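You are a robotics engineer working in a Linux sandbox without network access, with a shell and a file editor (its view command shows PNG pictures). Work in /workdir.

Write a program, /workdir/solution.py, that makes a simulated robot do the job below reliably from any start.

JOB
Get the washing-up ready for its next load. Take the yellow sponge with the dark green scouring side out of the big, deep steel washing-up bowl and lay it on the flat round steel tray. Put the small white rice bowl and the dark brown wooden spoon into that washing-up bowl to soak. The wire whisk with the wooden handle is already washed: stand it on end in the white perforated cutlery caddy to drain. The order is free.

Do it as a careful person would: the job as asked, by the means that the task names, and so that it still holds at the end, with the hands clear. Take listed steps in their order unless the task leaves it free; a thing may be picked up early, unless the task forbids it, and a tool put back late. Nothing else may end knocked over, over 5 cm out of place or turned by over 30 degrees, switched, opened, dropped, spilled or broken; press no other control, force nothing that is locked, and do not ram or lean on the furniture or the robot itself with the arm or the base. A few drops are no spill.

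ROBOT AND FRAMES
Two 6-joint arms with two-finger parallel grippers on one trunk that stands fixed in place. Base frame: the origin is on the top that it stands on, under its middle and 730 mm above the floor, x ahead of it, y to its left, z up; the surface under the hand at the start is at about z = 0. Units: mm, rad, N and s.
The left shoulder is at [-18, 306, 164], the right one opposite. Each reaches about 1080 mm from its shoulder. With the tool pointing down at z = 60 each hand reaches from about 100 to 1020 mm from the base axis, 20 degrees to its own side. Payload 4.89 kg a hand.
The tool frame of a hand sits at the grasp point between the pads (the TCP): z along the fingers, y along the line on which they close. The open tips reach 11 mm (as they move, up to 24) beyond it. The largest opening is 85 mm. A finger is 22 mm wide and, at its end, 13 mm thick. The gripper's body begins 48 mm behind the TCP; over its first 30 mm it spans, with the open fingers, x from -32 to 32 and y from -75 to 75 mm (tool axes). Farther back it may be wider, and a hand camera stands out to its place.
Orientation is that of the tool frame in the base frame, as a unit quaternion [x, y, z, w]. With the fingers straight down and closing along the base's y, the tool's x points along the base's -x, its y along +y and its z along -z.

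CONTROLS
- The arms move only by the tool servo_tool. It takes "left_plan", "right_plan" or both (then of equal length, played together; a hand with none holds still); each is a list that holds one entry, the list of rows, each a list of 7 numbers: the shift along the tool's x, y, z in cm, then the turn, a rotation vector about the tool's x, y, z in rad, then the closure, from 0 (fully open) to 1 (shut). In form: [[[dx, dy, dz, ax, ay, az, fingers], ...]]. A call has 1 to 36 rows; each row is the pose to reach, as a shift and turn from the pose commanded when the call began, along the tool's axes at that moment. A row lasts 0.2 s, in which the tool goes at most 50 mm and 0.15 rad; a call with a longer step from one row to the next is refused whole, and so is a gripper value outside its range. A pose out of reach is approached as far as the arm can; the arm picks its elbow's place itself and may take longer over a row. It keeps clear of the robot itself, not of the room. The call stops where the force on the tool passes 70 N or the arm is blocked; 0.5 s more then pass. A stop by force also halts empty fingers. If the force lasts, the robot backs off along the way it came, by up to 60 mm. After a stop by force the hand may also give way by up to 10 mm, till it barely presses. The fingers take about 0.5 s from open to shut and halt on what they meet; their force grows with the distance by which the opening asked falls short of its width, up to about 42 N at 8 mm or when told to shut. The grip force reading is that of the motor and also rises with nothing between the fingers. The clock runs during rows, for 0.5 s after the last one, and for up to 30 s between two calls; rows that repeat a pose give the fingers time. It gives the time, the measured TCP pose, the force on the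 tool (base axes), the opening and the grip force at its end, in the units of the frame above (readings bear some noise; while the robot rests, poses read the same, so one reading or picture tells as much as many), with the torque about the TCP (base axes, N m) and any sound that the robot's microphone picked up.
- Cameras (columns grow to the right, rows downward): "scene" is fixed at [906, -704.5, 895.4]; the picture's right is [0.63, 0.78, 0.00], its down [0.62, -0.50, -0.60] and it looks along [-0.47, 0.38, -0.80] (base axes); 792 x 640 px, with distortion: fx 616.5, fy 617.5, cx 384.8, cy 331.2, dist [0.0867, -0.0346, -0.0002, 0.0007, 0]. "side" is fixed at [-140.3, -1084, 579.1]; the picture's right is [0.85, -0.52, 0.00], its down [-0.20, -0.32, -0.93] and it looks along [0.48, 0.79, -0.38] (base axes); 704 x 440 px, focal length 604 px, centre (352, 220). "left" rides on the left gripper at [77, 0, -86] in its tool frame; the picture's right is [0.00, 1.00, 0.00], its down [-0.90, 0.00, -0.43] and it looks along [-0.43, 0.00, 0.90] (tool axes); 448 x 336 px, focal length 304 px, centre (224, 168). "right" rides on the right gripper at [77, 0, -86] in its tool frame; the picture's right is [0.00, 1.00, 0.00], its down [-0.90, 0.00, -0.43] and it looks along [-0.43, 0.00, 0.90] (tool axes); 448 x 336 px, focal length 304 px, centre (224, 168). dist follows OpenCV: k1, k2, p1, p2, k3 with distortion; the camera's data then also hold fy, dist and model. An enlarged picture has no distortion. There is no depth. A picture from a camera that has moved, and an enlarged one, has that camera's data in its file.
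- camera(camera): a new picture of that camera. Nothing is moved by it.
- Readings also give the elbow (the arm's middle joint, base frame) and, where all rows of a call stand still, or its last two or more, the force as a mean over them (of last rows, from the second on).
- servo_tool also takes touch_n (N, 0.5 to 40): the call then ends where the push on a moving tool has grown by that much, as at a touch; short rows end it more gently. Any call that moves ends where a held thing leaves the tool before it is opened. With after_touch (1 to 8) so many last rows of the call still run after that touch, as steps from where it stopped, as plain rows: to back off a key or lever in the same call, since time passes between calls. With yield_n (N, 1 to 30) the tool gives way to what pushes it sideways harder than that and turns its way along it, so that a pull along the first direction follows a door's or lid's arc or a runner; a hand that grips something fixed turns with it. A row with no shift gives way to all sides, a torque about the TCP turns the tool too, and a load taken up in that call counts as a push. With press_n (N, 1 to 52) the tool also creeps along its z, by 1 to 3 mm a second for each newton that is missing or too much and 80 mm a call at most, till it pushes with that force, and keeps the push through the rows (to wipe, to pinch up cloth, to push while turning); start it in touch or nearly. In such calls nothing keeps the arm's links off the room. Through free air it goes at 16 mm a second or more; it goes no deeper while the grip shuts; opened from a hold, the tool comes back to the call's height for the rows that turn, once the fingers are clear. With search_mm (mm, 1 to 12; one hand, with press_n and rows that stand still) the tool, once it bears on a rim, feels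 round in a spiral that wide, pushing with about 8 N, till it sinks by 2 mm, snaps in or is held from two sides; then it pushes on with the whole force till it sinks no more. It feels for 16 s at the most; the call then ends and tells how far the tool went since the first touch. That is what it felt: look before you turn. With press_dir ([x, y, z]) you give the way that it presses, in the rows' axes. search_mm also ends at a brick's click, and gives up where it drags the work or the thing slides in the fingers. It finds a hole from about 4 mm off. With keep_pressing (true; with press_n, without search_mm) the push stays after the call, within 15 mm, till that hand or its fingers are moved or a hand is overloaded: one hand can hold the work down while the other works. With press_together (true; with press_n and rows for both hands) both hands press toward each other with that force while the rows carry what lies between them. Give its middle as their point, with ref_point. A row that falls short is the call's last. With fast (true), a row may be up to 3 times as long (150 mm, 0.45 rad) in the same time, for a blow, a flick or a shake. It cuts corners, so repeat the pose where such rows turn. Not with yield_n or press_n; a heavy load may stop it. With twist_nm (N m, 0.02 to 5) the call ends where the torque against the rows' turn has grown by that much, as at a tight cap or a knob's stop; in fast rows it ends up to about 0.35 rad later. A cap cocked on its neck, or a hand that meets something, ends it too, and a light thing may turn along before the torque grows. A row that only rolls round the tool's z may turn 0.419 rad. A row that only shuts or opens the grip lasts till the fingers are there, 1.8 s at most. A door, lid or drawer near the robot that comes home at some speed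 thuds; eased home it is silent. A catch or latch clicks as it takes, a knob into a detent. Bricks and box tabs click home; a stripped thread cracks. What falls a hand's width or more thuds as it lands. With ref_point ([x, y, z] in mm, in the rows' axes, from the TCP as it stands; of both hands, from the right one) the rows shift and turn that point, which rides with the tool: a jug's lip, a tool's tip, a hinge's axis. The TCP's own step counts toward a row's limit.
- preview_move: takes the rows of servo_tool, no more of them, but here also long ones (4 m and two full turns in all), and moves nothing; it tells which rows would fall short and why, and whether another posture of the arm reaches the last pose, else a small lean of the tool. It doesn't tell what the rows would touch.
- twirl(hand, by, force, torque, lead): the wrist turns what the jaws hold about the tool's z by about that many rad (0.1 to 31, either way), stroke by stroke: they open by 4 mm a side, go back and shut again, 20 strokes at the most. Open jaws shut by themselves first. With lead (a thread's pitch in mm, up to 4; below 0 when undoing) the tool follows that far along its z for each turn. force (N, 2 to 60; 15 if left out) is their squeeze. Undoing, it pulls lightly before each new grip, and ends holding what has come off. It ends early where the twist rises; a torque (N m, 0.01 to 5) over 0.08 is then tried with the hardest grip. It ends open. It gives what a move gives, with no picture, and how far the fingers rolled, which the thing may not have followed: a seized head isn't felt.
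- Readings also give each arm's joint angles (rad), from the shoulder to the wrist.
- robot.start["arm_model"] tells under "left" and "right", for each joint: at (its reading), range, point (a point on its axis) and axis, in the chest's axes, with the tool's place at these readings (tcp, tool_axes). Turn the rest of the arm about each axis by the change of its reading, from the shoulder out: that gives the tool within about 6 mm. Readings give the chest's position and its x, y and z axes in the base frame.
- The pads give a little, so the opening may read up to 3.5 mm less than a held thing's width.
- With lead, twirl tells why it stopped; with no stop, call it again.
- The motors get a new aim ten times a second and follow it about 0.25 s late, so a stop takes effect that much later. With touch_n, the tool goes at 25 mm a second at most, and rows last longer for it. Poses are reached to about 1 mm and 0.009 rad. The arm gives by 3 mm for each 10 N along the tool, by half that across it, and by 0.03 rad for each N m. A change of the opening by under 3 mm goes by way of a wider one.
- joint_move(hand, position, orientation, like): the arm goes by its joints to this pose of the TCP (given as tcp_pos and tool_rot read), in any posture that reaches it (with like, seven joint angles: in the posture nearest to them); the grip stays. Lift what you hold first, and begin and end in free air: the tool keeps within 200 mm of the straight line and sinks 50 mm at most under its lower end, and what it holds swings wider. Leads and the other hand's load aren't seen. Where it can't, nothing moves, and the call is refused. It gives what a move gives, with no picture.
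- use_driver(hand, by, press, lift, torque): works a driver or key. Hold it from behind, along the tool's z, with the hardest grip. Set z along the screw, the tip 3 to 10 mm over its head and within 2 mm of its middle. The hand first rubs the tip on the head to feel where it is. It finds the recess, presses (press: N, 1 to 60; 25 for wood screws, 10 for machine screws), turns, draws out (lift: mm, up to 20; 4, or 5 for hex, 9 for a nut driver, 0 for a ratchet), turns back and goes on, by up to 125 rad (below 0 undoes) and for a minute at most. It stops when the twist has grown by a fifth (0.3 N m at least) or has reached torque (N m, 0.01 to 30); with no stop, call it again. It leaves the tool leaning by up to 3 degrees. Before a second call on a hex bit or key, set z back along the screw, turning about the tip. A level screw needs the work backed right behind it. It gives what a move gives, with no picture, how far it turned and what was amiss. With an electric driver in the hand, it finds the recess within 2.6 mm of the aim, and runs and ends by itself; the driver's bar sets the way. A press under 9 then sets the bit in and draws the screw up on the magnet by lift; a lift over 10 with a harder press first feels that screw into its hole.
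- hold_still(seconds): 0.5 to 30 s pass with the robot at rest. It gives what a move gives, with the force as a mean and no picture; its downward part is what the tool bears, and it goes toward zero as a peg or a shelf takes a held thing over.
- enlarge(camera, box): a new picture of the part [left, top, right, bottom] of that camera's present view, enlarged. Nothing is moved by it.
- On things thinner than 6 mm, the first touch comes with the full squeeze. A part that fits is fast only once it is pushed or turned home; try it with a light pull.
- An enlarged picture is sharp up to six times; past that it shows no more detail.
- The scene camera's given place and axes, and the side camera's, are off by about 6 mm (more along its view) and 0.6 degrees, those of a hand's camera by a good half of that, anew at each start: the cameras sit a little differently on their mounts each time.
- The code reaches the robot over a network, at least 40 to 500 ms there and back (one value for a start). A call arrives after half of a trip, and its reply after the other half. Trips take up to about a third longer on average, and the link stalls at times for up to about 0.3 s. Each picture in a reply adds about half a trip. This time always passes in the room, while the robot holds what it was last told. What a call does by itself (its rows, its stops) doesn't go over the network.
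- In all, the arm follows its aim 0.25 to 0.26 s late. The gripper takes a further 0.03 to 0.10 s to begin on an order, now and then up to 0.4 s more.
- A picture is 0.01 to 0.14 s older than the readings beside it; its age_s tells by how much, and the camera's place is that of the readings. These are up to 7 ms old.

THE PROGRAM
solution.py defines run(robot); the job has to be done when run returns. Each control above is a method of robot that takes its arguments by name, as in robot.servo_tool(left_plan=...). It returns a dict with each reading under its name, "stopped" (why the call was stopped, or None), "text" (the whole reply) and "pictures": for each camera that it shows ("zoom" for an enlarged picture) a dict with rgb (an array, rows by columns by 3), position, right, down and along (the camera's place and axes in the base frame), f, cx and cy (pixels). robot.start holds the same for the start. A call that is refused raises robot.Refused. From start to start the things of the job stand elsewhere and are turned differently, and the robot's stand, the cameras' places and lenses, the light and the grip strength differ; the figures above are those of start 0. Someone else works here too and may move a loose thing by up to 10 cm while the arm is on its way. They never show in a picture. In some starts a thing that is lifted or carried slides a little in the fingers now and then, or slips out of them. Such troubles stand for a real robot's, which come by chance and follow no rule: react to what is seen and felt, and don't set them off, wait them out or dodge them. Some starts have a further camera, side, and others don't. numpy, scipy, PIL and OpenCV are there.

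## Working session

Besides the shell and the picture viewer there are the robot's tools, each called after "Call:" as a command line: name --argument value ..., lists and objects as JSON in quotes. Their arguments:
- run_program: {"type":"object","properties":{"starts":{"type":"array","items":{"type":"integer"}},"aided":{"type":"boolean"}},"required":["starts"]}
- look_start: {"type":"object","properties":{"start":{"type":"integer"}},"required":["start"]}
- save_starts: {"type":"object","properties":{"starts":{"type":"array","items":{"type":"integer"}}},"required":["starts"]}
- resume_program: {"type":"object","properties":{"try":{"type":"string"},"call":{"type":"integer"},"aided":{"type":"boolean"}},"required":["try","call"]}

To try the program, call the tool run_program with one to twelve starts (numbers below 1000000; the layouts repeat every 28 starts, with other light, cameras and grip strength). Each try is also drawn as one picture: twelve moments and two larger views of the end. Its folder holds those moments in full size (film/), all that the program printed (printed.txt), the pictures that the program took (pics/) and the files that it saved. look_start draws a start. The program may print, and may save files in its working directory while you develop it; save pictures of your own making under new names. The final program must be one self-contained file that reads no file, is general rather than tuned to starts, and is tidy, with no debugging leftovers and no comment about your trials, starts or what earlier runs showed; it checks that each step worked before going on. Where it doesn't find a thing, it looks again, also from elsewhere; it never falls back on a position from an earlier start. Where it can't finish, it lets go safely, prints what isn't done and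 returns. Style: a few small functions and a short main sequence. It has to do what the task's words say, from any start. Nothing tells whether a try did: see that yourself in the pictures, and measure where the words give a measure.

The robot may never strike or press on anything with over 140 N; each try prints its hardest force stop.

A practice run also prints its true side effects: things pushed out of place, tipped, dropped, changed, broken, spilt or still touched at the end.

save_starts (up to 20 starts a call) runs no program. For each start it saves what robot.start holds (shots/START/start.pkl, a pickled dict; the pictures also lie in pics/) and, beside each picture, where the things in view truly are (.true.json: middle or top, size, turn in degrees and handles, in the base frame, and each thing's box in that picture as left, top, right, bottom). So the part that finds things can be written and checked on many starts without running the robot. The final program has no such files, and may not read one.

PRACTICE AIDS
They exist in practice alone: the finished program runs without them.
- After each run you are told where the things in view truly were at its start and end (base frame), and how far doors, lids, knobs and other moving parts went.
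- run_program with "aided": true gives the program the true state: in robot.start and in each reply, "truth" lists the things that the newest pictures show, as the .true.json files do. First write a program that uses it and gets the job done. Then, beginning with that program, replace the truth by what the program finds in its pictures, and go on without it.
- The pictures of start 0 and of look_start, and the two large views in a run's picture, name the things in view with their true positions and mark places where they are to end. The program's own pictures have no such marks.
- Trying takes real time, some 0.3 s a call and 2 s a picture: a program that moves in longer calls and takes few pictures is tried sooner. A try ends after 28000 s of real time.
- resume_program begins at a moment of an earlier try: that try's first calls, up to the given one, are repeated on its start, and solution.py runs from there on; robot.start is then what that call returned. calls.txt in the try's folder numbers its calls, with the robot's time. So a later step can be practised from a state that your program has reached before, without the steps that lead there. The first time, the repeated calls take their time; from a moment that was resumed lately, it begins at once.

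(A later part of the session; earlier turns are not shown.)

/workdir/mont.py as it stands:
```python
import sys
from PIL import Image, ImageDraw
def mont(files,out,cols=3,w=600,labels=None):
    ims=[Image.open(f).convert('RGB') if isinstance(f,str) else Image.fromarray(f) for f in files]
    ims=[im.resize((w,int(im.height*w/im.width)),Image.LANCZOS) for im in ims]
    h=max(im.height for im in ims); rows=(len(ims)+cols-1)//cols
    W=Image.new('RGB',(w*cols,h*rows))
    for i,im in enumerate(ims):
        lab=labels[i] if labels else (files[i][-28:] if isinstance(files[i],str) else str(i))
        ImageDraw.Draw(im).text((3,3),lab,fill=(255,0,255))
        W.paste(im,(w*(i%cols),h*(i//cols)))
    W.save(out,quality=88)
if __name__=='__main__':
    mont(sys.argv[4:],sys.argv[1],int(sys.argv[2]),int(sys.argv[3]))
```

View /tmp/end056.jpg

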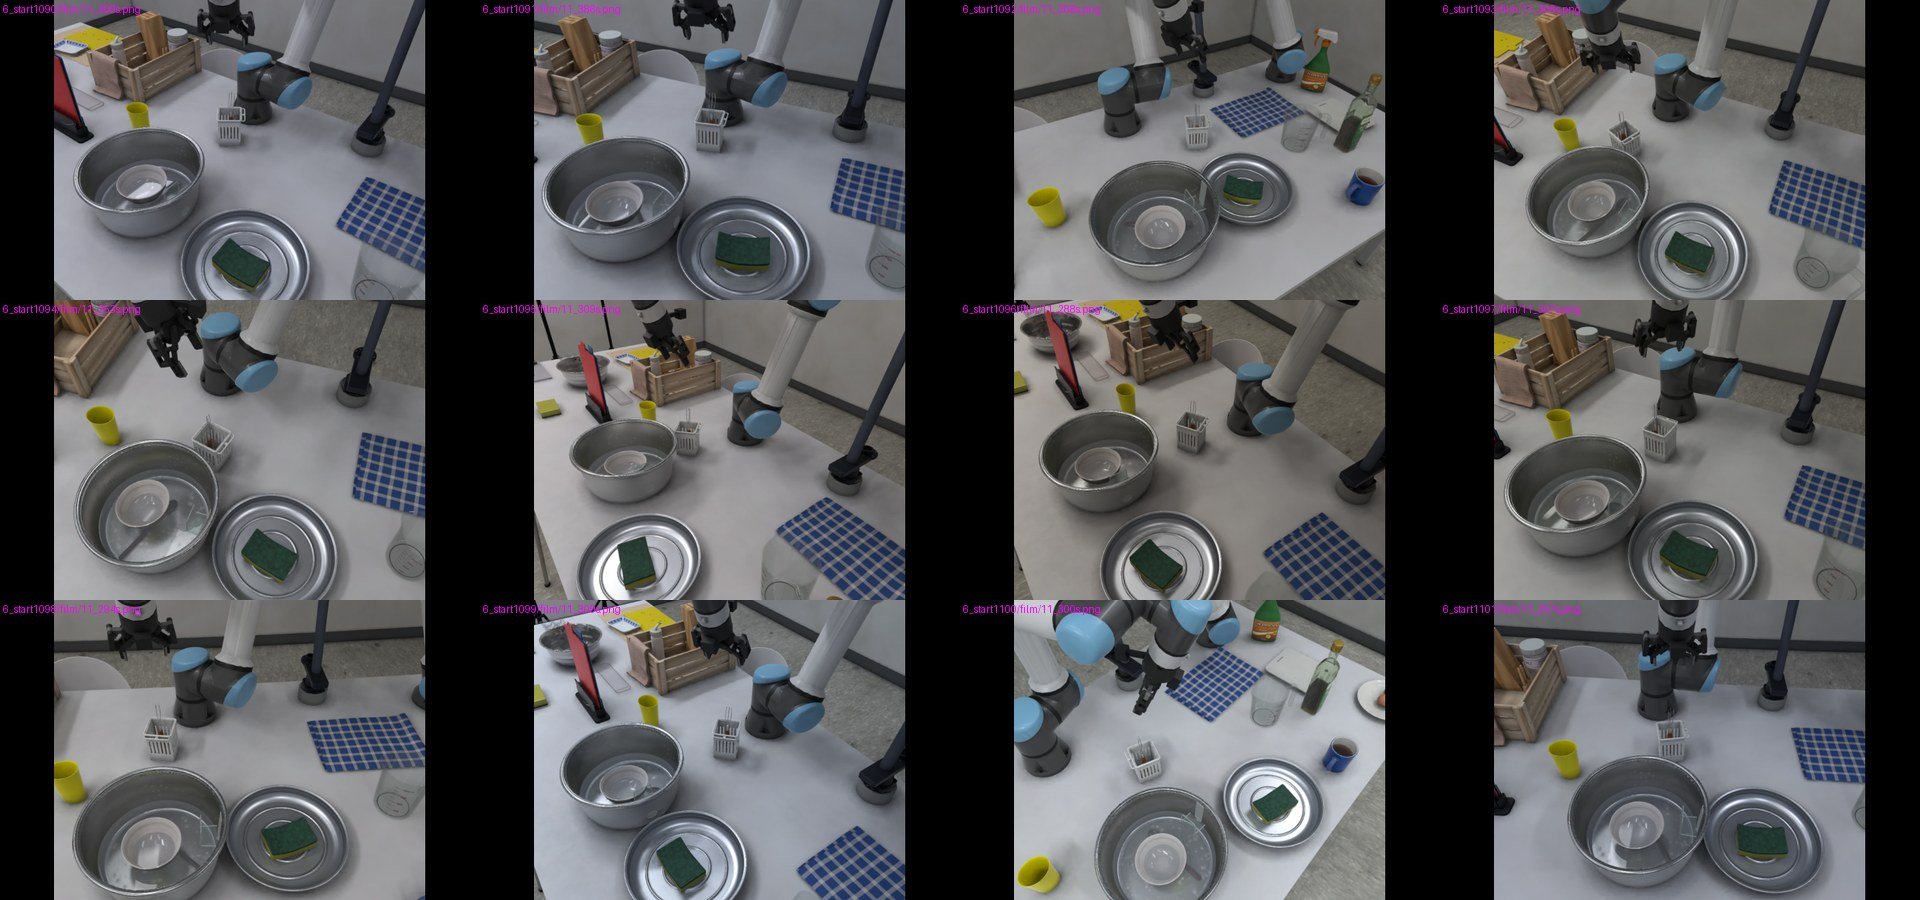

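Call:
run_program --starts '[1102,1103,1104,1105,1106,1107,1108,1109,1110,1111,1112,1113]'

```text
start 1102: the program ran to its end; ended at 315 s after 116 calls; force stops 0; side effects: none; picture: runs/057_start1102/film.png
truly, at the start (base frame, mm): scouring sponge middle [645.0, -421.0, 41.0]; round steel tray top [585.0, -100.0, 3.0], turned -90.0 degrees; rice bowl middle [227.0, -324.0, 31.0], turned -178.0 degrees; steel washing bowl top [595.0, -427.0, 3.0], turned -90.0 degrees; wooden eating spoon middle [300.0, -130.0, 4.0], turned -90.0 degrees; wire egg whisk middle [395.0, -368.0, 9.0], turned -85.0 degrees; cutlery caddy top [308.0, -476.0, 2.0], turned 111.0 degrees; cutlery caddy middle [306.0, -471.0, 54.0], turned 110.0 degrees; plastic cup middle [400.0, -650.0, 56.0], turned -90.0 degrees; steel washing bowl middle [595.0, -407.0, 69.0], turned -90.0 degrees; round steel tray middle [585.0, -100.0, 20.0], turned -90.0 degrees; measuring jug middle [500.0, 220.0, 73.0], turned 60.0 degrees
truly, at the end (base frame, mm): scouring sponge middle [599.0, -99.0, 24.0]; round steel tray top [585.0, -100.0, 3.0], turned -90.0 degrees; rice bowl middle [604.0, -429.0, 35.0], turned -133.0 degrees; steel washing bowl top [595.0, -427.0, 3.0], turned -90.0 degrees; wooden eating spoon middle [601.0, -391.0, 8.0], turned -159.0 degrees; wire egg whisk middle [309.0, -470.0, 92.0], turned 132.0 degrees; cutlery caddy top [308.0, -476.0, 2.0], turned 111.0 degrees; cutlery caddy middle [306.0, -471.0, 54.0], turned 110.0 degrees; plastic cup middle [400.0, -650.0, 56.0], turned -90.0 degrees; steel washing bowl middle [595.0, -407.0, 69.0], turned -90.0 degrees
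All done.

start 1103: the program ran to its end; ended at 337 s after 115 calls; force stops 0; side effects: none; picture: runs/057_start1103/film.png
truly, at the start (base frame, mm): scouring sponge middle [595.0, -471.0, 41.0]; round steel tray top [535.0, -150.0, 3.0], turned -90.0 degrees; rice bowl middle [72.0, -158.0, 31.0], turned -113.0 degrees; steel washing bowl top [545.0, -477.0, 3.0], turned -90.0 degrees; wooden eating spoon middle [250.0, -180.0, 4.0], turned -90.0 degrees; wire egg whisk middle [298.0, -187.0, 9.0], turned -91.0 degrees; steel washing bowl middle [545.0, -457.0, 69.0], turned -90.0 degrees; plastic cup middle [350.0, -700.0, 56.0], turned -90.0 degrees; chopping board middle [475.0, -943.0, 160.0], turned 0.0 degrees; chopping board middle [465.0, -943.0, 160.0], turned 0.0 degrees; round steel tray middle [535.0, -150.0, 20.0], turned -90.0 degrees; lid middle [545.0, 305.0, 282.0], turned 90.0 degrees; measuring jug middle [450.0, 170.0, 73.0], turned 60.0 degrees; cutlery caddy middle [304.0, -444.0, 54.0], turned 10.0 degrees
truly, at the end (base frame, mm): scouring sponge middle [549.0, -150.0, 24.0]; round steel tray top [535.0, -150.0, 3.0], turned -90.0 degrees; rice bowl middle [539.0, -467.0, 35.0], turned -56.0 degrees; steel washing bowl top [545.0, -475.0, 3.0], turned -90.0 degrees; wooden eating spoon middle [546.0, -424.0, 8.0], turned 179.0 degrees; wire egg whisk middle [296.0, -455.0, 92.0], turned -81.0 degrees; cutlery caddy top [299.0, -445.0, 2.0], turned 11.0 degrees; spray bottle trigger middle [148.0, 492.0, 225.0], turned to -0.0 degrees (shut 0.0, open 20.0); cutlery caddy middle [304.0, -444.0, 54.0], turned 10.0 degrees; steel washing bowl middle [545.0, -455.0, 69.0], turned -90.0 degrees; lid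 middle [545.0, 305.0, 282.0], turned 90.0 degrees; spray bottle middle [180.0, 510.0, 135.0], turned 30.0 degrees; plastic cup middle [350.0, -700.0, 56.0], turned -90.0 degrees
truly, parts that move: spray bottle trigger turns from 0 (shut) to 20 (open) degrees: -0 at the start, -0 to -0 on the way, -0 at the end
All done.

start 1104: the program ran to its end; ended at 301 s after 116 calls; force stops 0; side effects: none; picture: runs/057_start1104/film.png
truly, at the start (base frame, mm): scouring sponge middle [645.0, -421.0, 41.0]; round steel tray top [585.0, -100.0, 3.0], turned -90.0 degrees; rice bowl middle [-24.0, -172.0, 31.0], turned 45.0 degrees; steel washing bowl top [595.0, -427.0, 3.0], turned -90.0 degrees; wooden eating spoon middle [300.0, -130.0, 4.0], turned -90.0 degrees; wire egg whisk middle [403.0, -67.0, 9.0], turned -85.0 degrees; cutlery caddy top [335.0, -294.0, 2.0], turned 178.0 degrees; measuring jug middle [500.0, 220.0, 73.0], turned 60.0 degrees; steel washing bowl middle [595.0, -407.0, 69.0], turned -90.0 degrees; cutlery caddy middle [330.0, -294.0, 54.0], turned 177.0 degrees; plastic cup middle [400.0, -650.0, 56.0], turned -90.0 degrees
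truly, at the end (base frame, mm): scouring sponge middle [596.0, -102.0, 24.0]; round steel tray top [585.0, -100.0, 3.0], turned -90.0 degrees; rice bowl middle [596.0, -417.0, 35.0], turned -177.0 degrees; steel washing bowl top [595.0, -427.0, 3.0], turned -90.0 degrees; wooden eating spoon middle [585.0, -381.0, 8.0], turned -150.0 degrees; wire egg whisk middle [335.0, -304.0, 92.0], turned -50.0 degrees; cutlery caddy top [335.0, -294.0, 2.0], turned 178.0 degrees; cutlery caddy middle [330.0, -294.0, 54.0], turned 177.0 degrees; steel washing bowl middle [595.0, -407.0, 69.0], turned -90.0 degrees
All done.

start 1105: the program ran to its end; ended at 314 s after 118 calls; force stops 0; side effects: none; picture: runs/057_start1105/film.png
truly, at the start (base frame, mm): scouring sponge middle [645.0, -421.0, 41.0]; round steel tray top [585.0, -100.0, 3.0], turned -90.0 degrees; rice bowl middle [159.0, -172.0, 31.0], turned 96.0 degrees; steel washing bowl top [595.0, -427.0, 3.0], turned -90.0 degrees; wooden eating spoon middle [140.0, -290.0, 4.0], turned -179.0 degrees; wire egg whisk middle [353.0, -60.0, 9.0], turned 47.0 degrees; cutlery caddy top [287.0, -493.0, 2.0], turned 87.0 degrees; plastic cup middle [400.0, -650.0, 56.0], turned -90.0 degrees; cutlery caddy middle [287.0, -488.0, 54.0], turned 86.0 degrees; round steel tray middle [585.0, -100.0, 20.0], turned -90.0 degrees; measuring jug middle [500.0, 220.0, 73.0], turned 60.0 degrees; lid middle [595.0, 355.0, 282.0], turned 90.0 degrees; chopping board middle [515.0, -893.0, 160.0], turned 0.0 degrees; steel washing bowl middle [595.0, -407.0, 69.0], turned -90.0 degrees; chopping board middle [525.0, -893.0, 160.0], turned 0.0 degrees
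truly, at the end (base frame, mm): scouring sponge middle [597.0, -104.0, 24.0]; round steel tray top [585.0, -100.0, 3.0], turned -90.0 degrees; rice bowl middle [599.0, -424.0, 35.0], turned 164.0 degrees; steel washing bowl top [595.0, -427.0, 3.0], turned -90.0 degrees; wooden eating spoon middle [593.0, -379.0, 8.0], turned -165.0 degrees; wire egg whisk middle [283.0, -500.0, 92.0], turned 21.0 degrees; cutlery caddy top [287.0, -490.0, 2.0], turned 87.0 degrees; cutlery caddy middle [288.0, -485.0, 54.0], turned 86.0 degrees; spray bottle trigger middle [198.0, 542.0, 225.0], turned to -0.0 degrees (shut 0.0, open 20.0); steel washing bowl middle [595.0, -407.0, 69.0], turned -90.0 degrees; plastic cup middle [400.0, -650.0, 56.0], turned -90.0 degrees; lid middle [595.0, 355.0, 282.0], turned 90.0 degrees; spray bottle middle [230.0, 560.0, 135.0], turned 30.0 degrees
truly, parts that move: spray bottle trigger turns from 0 (shut) to 20 (open) degrees: -0 at the start, -0 to -0 on the way, -0 at the end
All done.

start 1106: the program ran to its end; ended at 299 s after 101 calls; force stops 0; side effects: none; picture: runs/057_start1106/film.png
truly, at the start (base frame, mm): scouring sponge middle [645.0, -521.0, 41.0]; round steel tray top [685.0, -160.0, 3.0], turned 5.0 degrees; rice bowl middle [98.0, -183.0, 31.0], turned 18.0 degrees; steel washing bowl top [595.0, -527.0, 3.0], turned -90.0 degrees; wooden eating spoon middle [308.0, -341.0, 4.0], turned 96.0 degrees; wire egg whisk middle [388.0, -246.0, 9.0], turned -90.0 degrees; cutlery caddy top [270.0, -570.0, 2.0], turned 29.0 degrees; cutlery caddy middle [274.0, -568.0, 54.0], turned 28.0 degrees; lid middle [595.0, 255.0, 282.0], turned 90.0 degrees; steel washing bowl middle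 [595.0, -507.0, 69.0], turned -90.0 degrees; measuring jug middle [500.0, 120.0, 73.0], turned 60.0 degrees; plastic cup middle [400.0, -750.0, 56.0], turned -90.0 degrees; olive oil bottle middle [595.0, 255.0, 144.0], turned 90.0 degrees
truly, at the end (base frame, mm): scouring sponge middle [698.0, -165.0, 24.0]; round steel tray top [685.0, -160.0, 3.0], turned 5.0 degrees; rice bowl middle [610.0, -514.0, 35.0], turned 115.0 degrees; steel washing bowl top [595.0, -527.0, 3.0], turned -90.0 degrees; wooden eating spoon middle [566.0, -509.0, 8.0], turned 71.0 degrees; wire egg whisk middle [267.0, -570.0, 92.0], turned 164.0 degrees; cutlery caddy top [270.0, -570.0, 2.0], turned 29.0 degrees; spray bottle trigger middle [198.0, 442.0, 225.0], turned to -0.0 degrees (shut 0.0, open 20.0); cutlery caddy middle [274.0, -568.0, 54.0], turned 28.0 degrees; plastic cup middle [400.0, -750.0, 56.0], turned -90.0 degrees; spray bottle middle [230.0, 460.0, 135.0], turned 30.0 degrees; steel washing bowl middle [595.0, -507.0, 69.0], turned -90.0 degrees; lid middle [595.0, 255.0, 282.0], turned 90.0 degrees
truly, parts that move: spray bottle trigger turns from 0 (shut) to 20 (open) degrees: -0 at the start, -0 to -0 on the way, -0 at the end
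All done.

start 1107: the program ran to its end; ended at 305 s after 116 calls; force stops 0; side effects: none; picture: runs/057_start1107/film.png
truly, at the start (base frame, mm): scouring sponge middle [645.0, -471.0, 41.0]; round steel tray top [585.0, -150.0, 3.0], turned -90.0 degrees; rice bowl middle [159.0, -141.0, 31.0], turned -121.0 degrees; steel washing bowl top [595.0, -477.0, 3.0], turned -90.0 degrees; wooden eating spoon middle [313.0, -163.0, 4.0], turned 77.0 degrees; wire egg whisk middle [388.0, -196.0, 9.0], turned -90.0 degrees; cutlery caddy top [318.0, -353.0, 2.0], turned -91.0 degrees; lid middle [595.0, 305.0, 282.0], turned 90.0 degrees; steel washing bowl middle [595.0, -457.0, 69.0], turned -90.0 degrees; measuring jug middle [500.0, 170.0, 73.0], turned 60.0 degrees; plastic cup middle [400.0, -700.0, 56.0], turned -90.0 degrees
truly, at the end (base frame, mm): scouring sponge middle [600.0, -159.0, 24.0]; round steel tray top [585.0, -150.0, 3.0], turned -90.0 degrees; rice bowl middle [609.0, -455.0, 35.0], turned 77.0 degrees; steel washing bowl top [595.0, -477.0, 3.0], turned -90.0 degrees; wooden eating spoon middle [571.0, -469.0, 8.0], turned 105.0 degrees; wire egg whisk middle [317.0, -364.0, 92.0], turned -169.0 degrees; cutlery caddy top [318.0, -353.0, 2.0], turned -91.0 degrees; spray bottle trigger middle [198.0, 492.0, 225.0], turned to -0.0 degrees (shut 0.0, open 20.0); cutlery caddy middle [318.0, -358.0, 54.0], turned -92.0 degrees; spray bottle middle [230.0, 510.0, 135.0], turned 30.0 degrees; lid middle [595.0, 305.0, 282.0], turned 90.0 degrees; steel washing bowl middle [595.0, -457.0, 69.0], turned -90.0 degrees
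truly, parts that move: spray bottle trigger turns from 0 (shut) to 20 (open) degrees: -0 at the start, -0 to -0 on the way, -0 at the end
All done.

start 1108: the program ran to its end; ended at 267 s after 100 calls; force stops 0; side effects: none; picture: runs/057_start1108/film.png
truly, at the start (base frame, mm): scouring sponge middle [645.0, -421.0, 41.0]; round steel tray top [585.0, -100.0, 3.0], turned -90.0 degrees; rice bowl middle [198.0, -47.0, 31.0], turned -40.0 degrees; steel washing bowl top [595.0, -427.0, 3.0], turned -90.0 degrees; wooden eating spoon middle [335.0, -107.0, 4.0], turned -98.0 degrees; wire egg whisk middle [388.0, -146.0, 9.0], turned -90.0 degrees; cutlery caddy top [234.0, -278.0, 2.0], turned 22.0 degrees; cutlery caddy middle [239.0, -276.0, 54.0], turned 21.0 degrees; round steel tray middle [585.0, -100.0, 20.0], turned -90.0 degrees; steel washing bowl middle [595.0, -407.0, 69.0], turned -90.0 degrees; measuring jug middle [500.0, 220.0, 73.0], turned 60.0 degrees; plastic cup middle [400.0, -650.0, 56.0], turned -90.0 degrees
truly, at the end (base frame, mm): scouring sponge middle [598.0, -102.0, 24.0]; round steel tray top [585.0, -100.0, 3.0], turned -90.0 degrees; rice bowl middle [586.0, -422.0, 35.0], turned 20.0 degrees; steel washing bowl top [595.0, -427.0, 3.0], turned -90.0 degrees; wooden eating spoon middle [601.0, -381.0, 8.0], turned 180.0 degrees; wire egg whisk middle [229.0, -278.0, 92.0], turned -63.0 degrees; cutlery caddy top [234.0, -278.0, 2.0], turned 22.0 degrees; spray bottle trigger middle [198.0, 542.0, 225.0], turned to -0.0 degrees (shut 0.0, open 20.0); cutlery caddy middle [239.0, -276.0, 54.0], turned 21.0 degrees; lid middle [595.0, 355.0, 282.0], turned 90.0 degrees; spray bottle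 middle [230.0, 560.0, 135.0], turned 30.0 degrees
truly, parts that move: spray bottle trigger turns from 0 (shut) to 20 (open) degrees: -0 at the start, -0 to -0 on the way, -0 at the end
All done.

start 1109: the program ran to its end; ended at 414 s after 154 calls; force stops 0; side effects: none; picture: runs/057_start1109/film.png
truly, at the start (base frame, mm): scouring sponge middle [645.0, -421.0, 41.0]; round steel tray top [585.0, -100.0, 3.0], turned -90.0 degrees; rice bowl middle [172.0, -101.0, 31.0], turned -77.0 degrees; steel washing bowl top [595.0, -427.0, 3.0], turned -90.0 degrees; wooden eating spoon middle [112.0, -254.0, 4.0], turned -5.0 degrees; wire egg whisk middle [352.0, -35.0, 9.0], turned 132.0 degrees; cutlery caddy top [248.0, -359.0, 2.0], turned -111.0 degrees; cutlery caddy middle [246.0, -364.0, 54.0], turned -112.0 degrees; round steel tray middle [585.0, -100.0, 20.0], turned -90.0 degrees; measuring jug middle [500.0, 220.0, 73.0], turned 60.0 degrees
truly, at the end (base frame, mm): scouring sponge middle [593.0, -102.0, 24.0]; round steel tray top [585.0, -100.0, 3.0], turned -90.0 degrees; rice bowl middle [589.0, -425.0, 35.0], turned -66.0 degrees; steel washing bowl top [595.0, -427.0, 3.0], turned -90.0 degrees; wooden eating spoon middle [607.0, -385.0, 8.0], turned -30.0 degrees; wire egg whisk middle [242.0, -369.0, 92.0], turned -5.0 degrees; cutlery caddy top [248.0, -359.0, 2.0], turned -111.0 degrees; cutlery caddy middle [246.0, -364.0, 54.0], turned -112.0 degrees; steel washing bowl middle [595.0, -407.0, 69.0], turned -90.0 degrees
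spoon: the spoon has moved
spoon: stopped in row 8 (right hand): the held thing left the tool; the commanded pose is now the measured one
bowl: stopped in row 10 (right hand): the held thing left the tool; the commanded pose is now the measured one
All done.

start 1110: the program ran to its end; ended at 307 s after 108 calls; force stops 0; side effects: none; picture: runs/057_start1110/film.png
truly, at the start (base frame, mm): scouring sponge middle [645.0, -421.0, 41.0]; round steel tray top [585.0, -100.0, 3.0], turned -90.0 degrees; rice bowl middle [-11.0, -163.0, 31.0], turned 24.0 degrees; steel washing bowl top [595.0, -427.0, 3.0], turned -90.0 degrees; wooden eating spoon middle [239.0, -235.0, 4.0], turned -1.0 degrees; wire egg whisk middle [370.0, -49.0, 9.0], turned 71.0 degrees; cutlery caddy top [308.0, -342.0, 2.0], turned 151.0 degrees; plastic cup middle [400.0, -650.0, 56.0], turned -90.0 degrees; cutlery caddy middle [304.0, -340.0, 54.0], turned 150.0 degrees; steel washing bowl middle [595.0, -407.0, 69.0], turned -90.0 degrees
truly, at the end (base frame, mm): scouring sponge middle [598.0, -102.0, 24.0]; round steel tray top [585.0, -100.0, 3.0], turned -90.0 degrees; rice bowl middle [606.0, -404.0, 35.0], turned 54.0 degrees; steel washing bowl top [595.0, -427.0, 3.0], turned -90.0 degrees; wooden eating spoon middle [566.0, -405.0, 8.0], turned 90.0 degrees; wire egg whisk middle [303.0, -348.0, 92.0], turned 39.0 degrees; cutlery caddy top [309.0, -340.0, 2.0], turned 151.0 degrees; cutlery caddy middle [305.0, -337.0, 54.0], turned 150.0 degrees; steel washing bowl middle [595.0, -407.0, 69.0], turned -90.0 degrees; plastic cup middle [400.0, -650.0, 56.0], turned -90.0 degrees
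bowl: the bowl has moved
All done.

start 1111: the program ran to its end; ended at 267 s after 100 calls; force stops 0; side effects: none; picture: runs/057_start1111/film.png
truly, at the start (base frame, mm): scouring sponge middle [645.0, -421.0, 41.0]; round steel tray top [585.0, -100.0, 3.0], turned -90.0 degrees; rice bowl middle [11.0, -211.0, 31.0], turned -62.0 degrees; steel washing bowl top [595.0, -427.0, 3.0], turned -90.0 degrees; wooden eating spoon middle [297.0, -94.0, 4.0], turned 92.0 degrees; wire egg whisk middle [356.0, -135.0, 9.0], turned -83.0 degrees; cutlery caddy top [282.0, -409.0, 2.0], turned 163.0 degrees; measuring jug middle [500.0, 220.0, 73.0], turned 60.0 degrees; round steel tray middle [585.0, -100.0, 20.0], turned -90.0 degrees; lid middle [595.0, 355.0, 282.0], turned 90.0 degrees; plastic cup middle [400.0, -650.0, 56.0], turned -90.0 degrees; cutlery caddy middle [277.0, -408.0, 54.0], turned 162.0 degrees; steel washing bowl middle [595.0, -407.0, 69.0], turned -90.0 degrees
truly, at the end (base frame, mm): scouring sponge middle [596.0, -102.0, 24.0]; round steel tray top [583.0, -100.0, 3.0], turned -90.0 degrees; rice bowl middle [607.0, -415.0, 37.0], turned 116.0 degrees; steel washing bowl top [595.0, -427.0, 3.0], turned -90.0 degrees; wooden eating spoon middle [571.0, -419.0, 8.0], turned 104.0 degrees; wire egg whisk middle [278.0, -414.0, 92.0], turned 134.0 degrees; cutlery caddy top [282.0, -409.0, 2.0], turned 163.0 degrees; cutlery caddy middle [277.0, -408.0, 54.0], turned 162.0 degrees; lid middle [595.0, 355.0, 282.0], turned 90.0 degrees; spray bottle middle [230.0, 560.0, 135.0], turned 30.0 degrees; plastic cup middle [400.0, -650.0, 56.0], turned -90.0 degrees; steel washing bowl middle [595.0,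 -407.0, 69.0], turned -90.0 degrees
All done.

start 1112: the program ran to its end; ended at 273 s after 101 calls; force stops 0; side effects: none; picture: runs/057_start1112/film.png
truly, at the start (base frame, mm): scouring sponge middle [645.0, -421.0, 41.0]; round steel tray top [585.0, -100.0, 3.0], turned -90.0 degrees; rice bowl middle [80.0, -211.0, 31.0], turned -144.0 degrees; steel washing bowl top [595.0, -427.0, 3.0], turned -90.0 degrees; wooden eating spoon middle [225.0, -89.0, 4.0], turned -91.0 degrees; wire egg whisk middle [291.0, -44.0, 9.0], turned -78.0 degrees; cutlery caddy top [216.0, -382.0, 2.0], turned 53.0 degrees; cutlery caddy middle [219.0, -378.0, 54.0], turned 52.0 degrees; round steel tray middle [585.0, -100.0, 20.0], turned -90.0 degrees; measuring jug middle [500.0, 220.0, 73.0], turned 60.0 degrees
truly, at the end (base frame, mm): scouring sponge middle [599.0, -107.0, 24.0]; round steel tray top [585.0, -100.0, 3.0], turned -90.0 degrees; rice bowl middle [607.0, -417.0, 35.0], turned -151.0 degrees; steel washing bowl top [595.0, -427.0, 3.0], turned -90.0 degrees; wooden eating spoon middle [592.0, -377.0, 8.0], turned -165.0 degrees; wire egg whisk middle [207.0, -389.0, 92.0], turned -47.0 degrees; cutlery caddy top [216.0, -382.0, 2.0], turned 53.0 degrees; cutlery caddy middle [219.0, -378.0, 54.0], turned 52.0 degrees
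All done.

start 1113: the program ran to its end; ended at 300 s after 116 calls; force stops 0; side effects: none; picture: runs/057_start1113/film.png
truly, at the start (base frame, mm): scouring sponge middle [645.0, -421.0, 41.0]; round steel tray top [557.0, -66.0, 3.0], turned -91.0 degrees; rice bowl middle [173.0, -192.0, 31.0], turned -132.0 degrees; steel washing bowl top [595.0, -427.0, 3.0], turned -90.0 degrees; wooden eating spoon middle [333.0, -225.0, 4.0], turned -94.0 degrees; wire egg whisk middle [184.0, -52.0, 9.0], turned 178.0 degrees; cutlery caddy top [291.0, -496.0, 2.0], turned 141.0 degrees; cutlery caddy middle [287.0, -493.0, 54.0], turned 140.0 degrees; plastic cup middle [400.0, -650.0, 56.0], turned -90.0 degrees; steel washing bowl middle [595.0, -407.0, 69.0], turned -90.0 degrees; round steel tray middle [557.0, -66.0, 20.0], turned -91.0 degrees
truly, at the end (base frame, mm): scouring sponge middle [573.0, -61.0, 24.0]; round steel tray top [556.0, -67.0, 3.0], turned -91.0 degrees; rice bowl middle [616.0, -434.0, 35.0], turned -154.0 degrees; steel washing bowl top [595.0, -427.0, 3.0], turned -90.0 degrees; wooden eating spoon middle [617.0, -384.0, 8.0], turned -143.0 degrees; wire egg whisk middle [288.0, -505.0, 92.0], turned -84.0 degrees; cutlery caddy top [291.0, -496.0, 2.0], turned 141.0 degrees; spray bottle trigger middle [198.0, 542.0, 225.0], turned to -0.0 degrees (shut 0.0, open 20.0); cutlery caddy middle [287.0, -493.0, 54.0], turned 140.0 degrees; plastic cup middle [400.0, -650.0, 56.0], turned -90.0 degrees; lid middle [595.0, 355.0, 282.0], turned 90.0 degrees; spray bottle middle [230.0, 560.0, 135.0], turned 30.0 degrees; steel washing bowl middle [595.0, -407.0, 69.0], turned -90.0 degrees
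truly, parts that move: spray bottle trigger turns from 0 (shut) to 20 (open) degrees: -0 at the start, -0 to -0 on the way, -0 at the end
spoon: stopped in row 10 (right hand): the held thing left the tool; the commanded pose is now the measured one
All done.
```

```bash
cd /workdir && cmp solution.py old/solution_v13.py && echo same && python3 mont.py /tmp/end057.jpg 4 480 runs/057_start*/film/11_*.png && for d in runs/057_start1109 runs/057_start1113; do echo $d; cat $d/printed.txt; ls $d/pics | tail -8; done
```

```text
same
runs/057_start1109
spoon: the spoon has moved
spoon: stopped in row 8 (right hand): the held thing left the tool; the commanded pose is now the measured one
bowl: stopped in row 10 (right hand): the held thing left the tool; the commanded pose is now the measured one
All done.
166_right.json
166_right.png
169_right.json
169_right.png
174_right.json
174_right.png
186_right.json
186_right.png
runs/057_start1113
spoon: stopped in row 10 (right hand): the held thing left the tool; the commanded pose is now the measured one
All done.
122_right.json
122_right.png
126_right.json
126_right.png
131_right.json
131_right.png
144_right.json
144_right.png
```

View /tmp/end057.jpg

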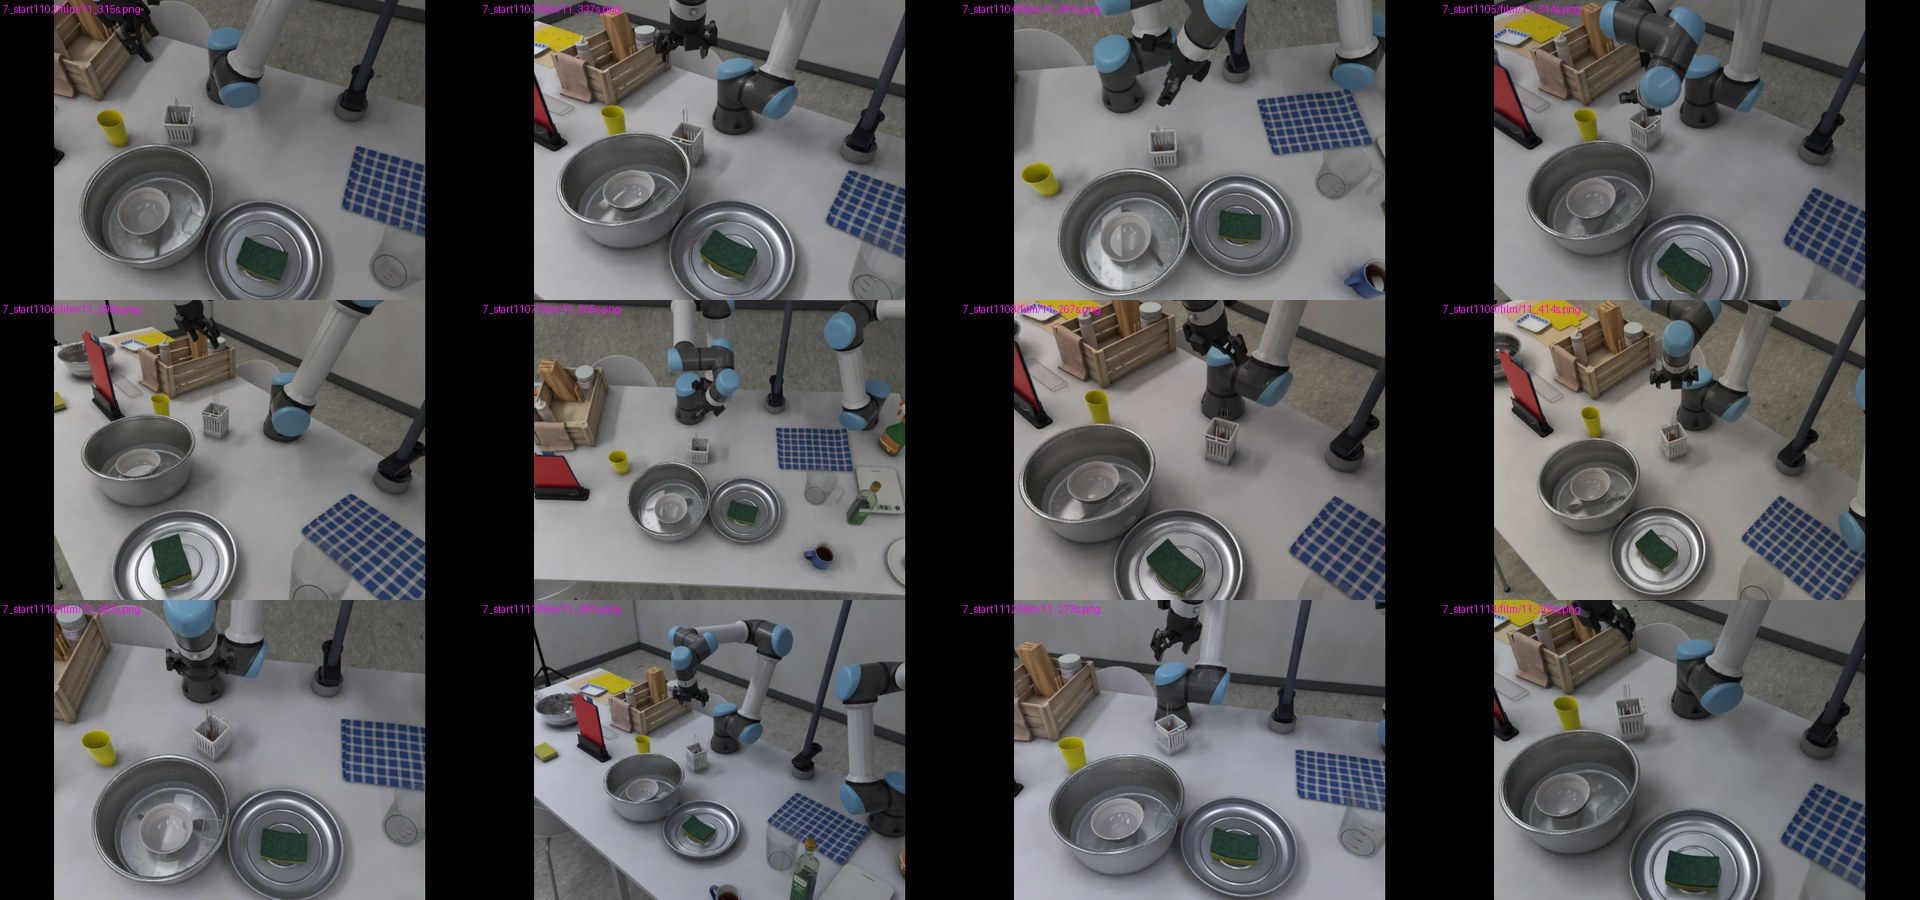

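View /workdir/runs/057_start1109/film.png

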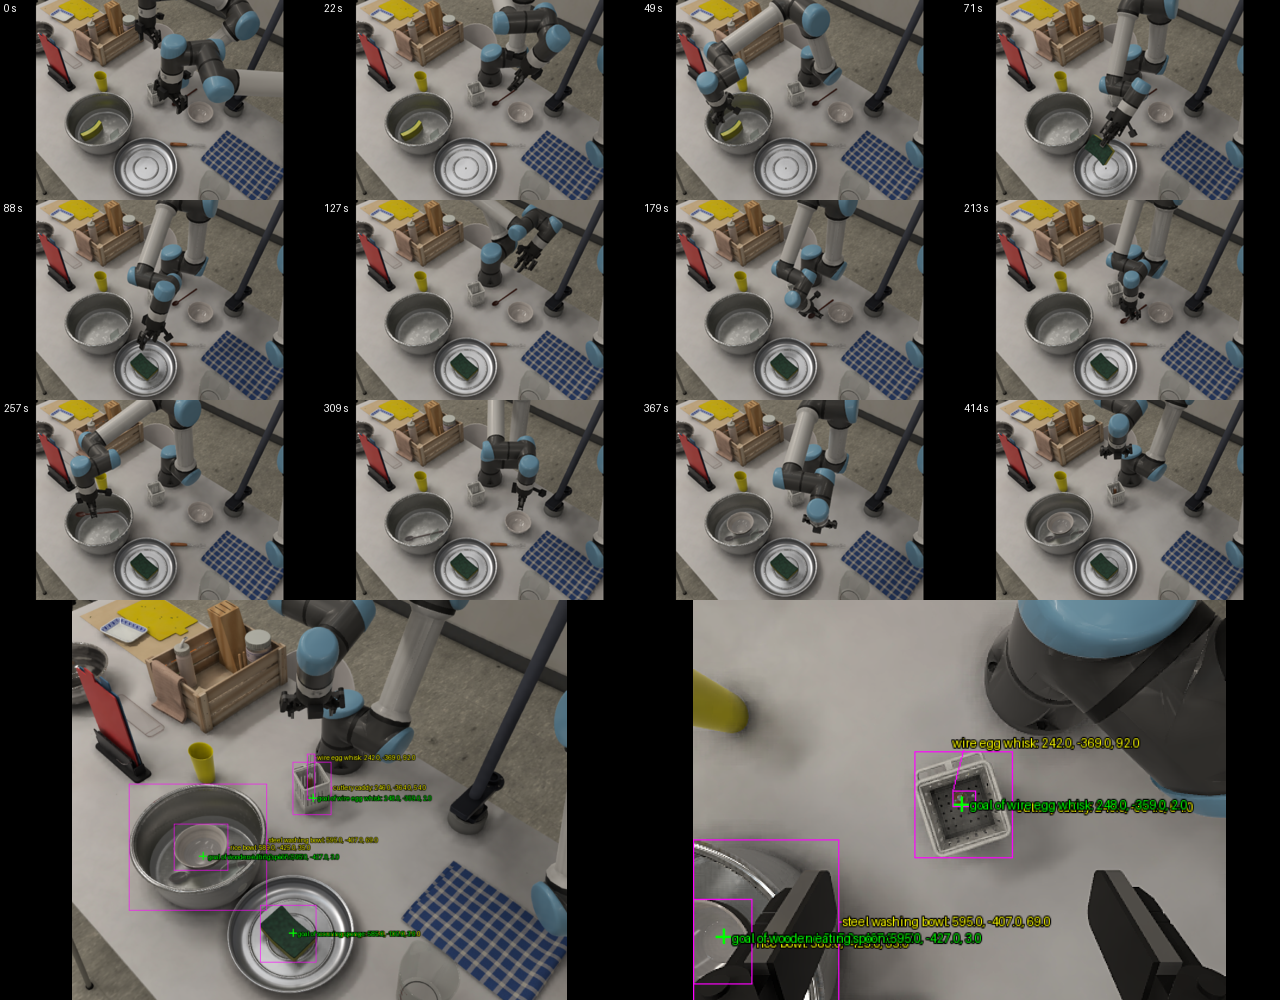

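```bash
cd /workdir && grep -H "left the tool" runs/05[67]_start*/printed.txt | cut -c1-70; echo; grep -hv "left the tool" runs/05[67]_start*/printed.txt | cut -c1-90 | sort | uniq -c; for d in runs/05[67]_start*; do cmp -s $d/solution.py solution.py || echo "differs: $d"; done; grep -nE "open\(|pickle|\.json|truth" solution.py | head
```

```text
runs/056_start1091/printed.txt:spoon: stopped in row 11 (right hand): 
runs/056_start1092/printed.txt:whisk: stopped in row 8 (right hand): t
runs/056_start1094/printed.txt:spoon: stopped in row 13 (right hand): 
runs/057_start1109/printed.txt:spoon: stopped in row 8 (right hand): t
runs/057_start1109/printed.txt:bowl: stopped in row 10 (right hand): t
runs/057_start1113/printed.txt:spoon: stopped in row 10 (right hand): 

     24 All done.
      4 bowl: the bowl has moved
      1 spoon: the spoon has moved
      2 whisk: the whisk has moved
```

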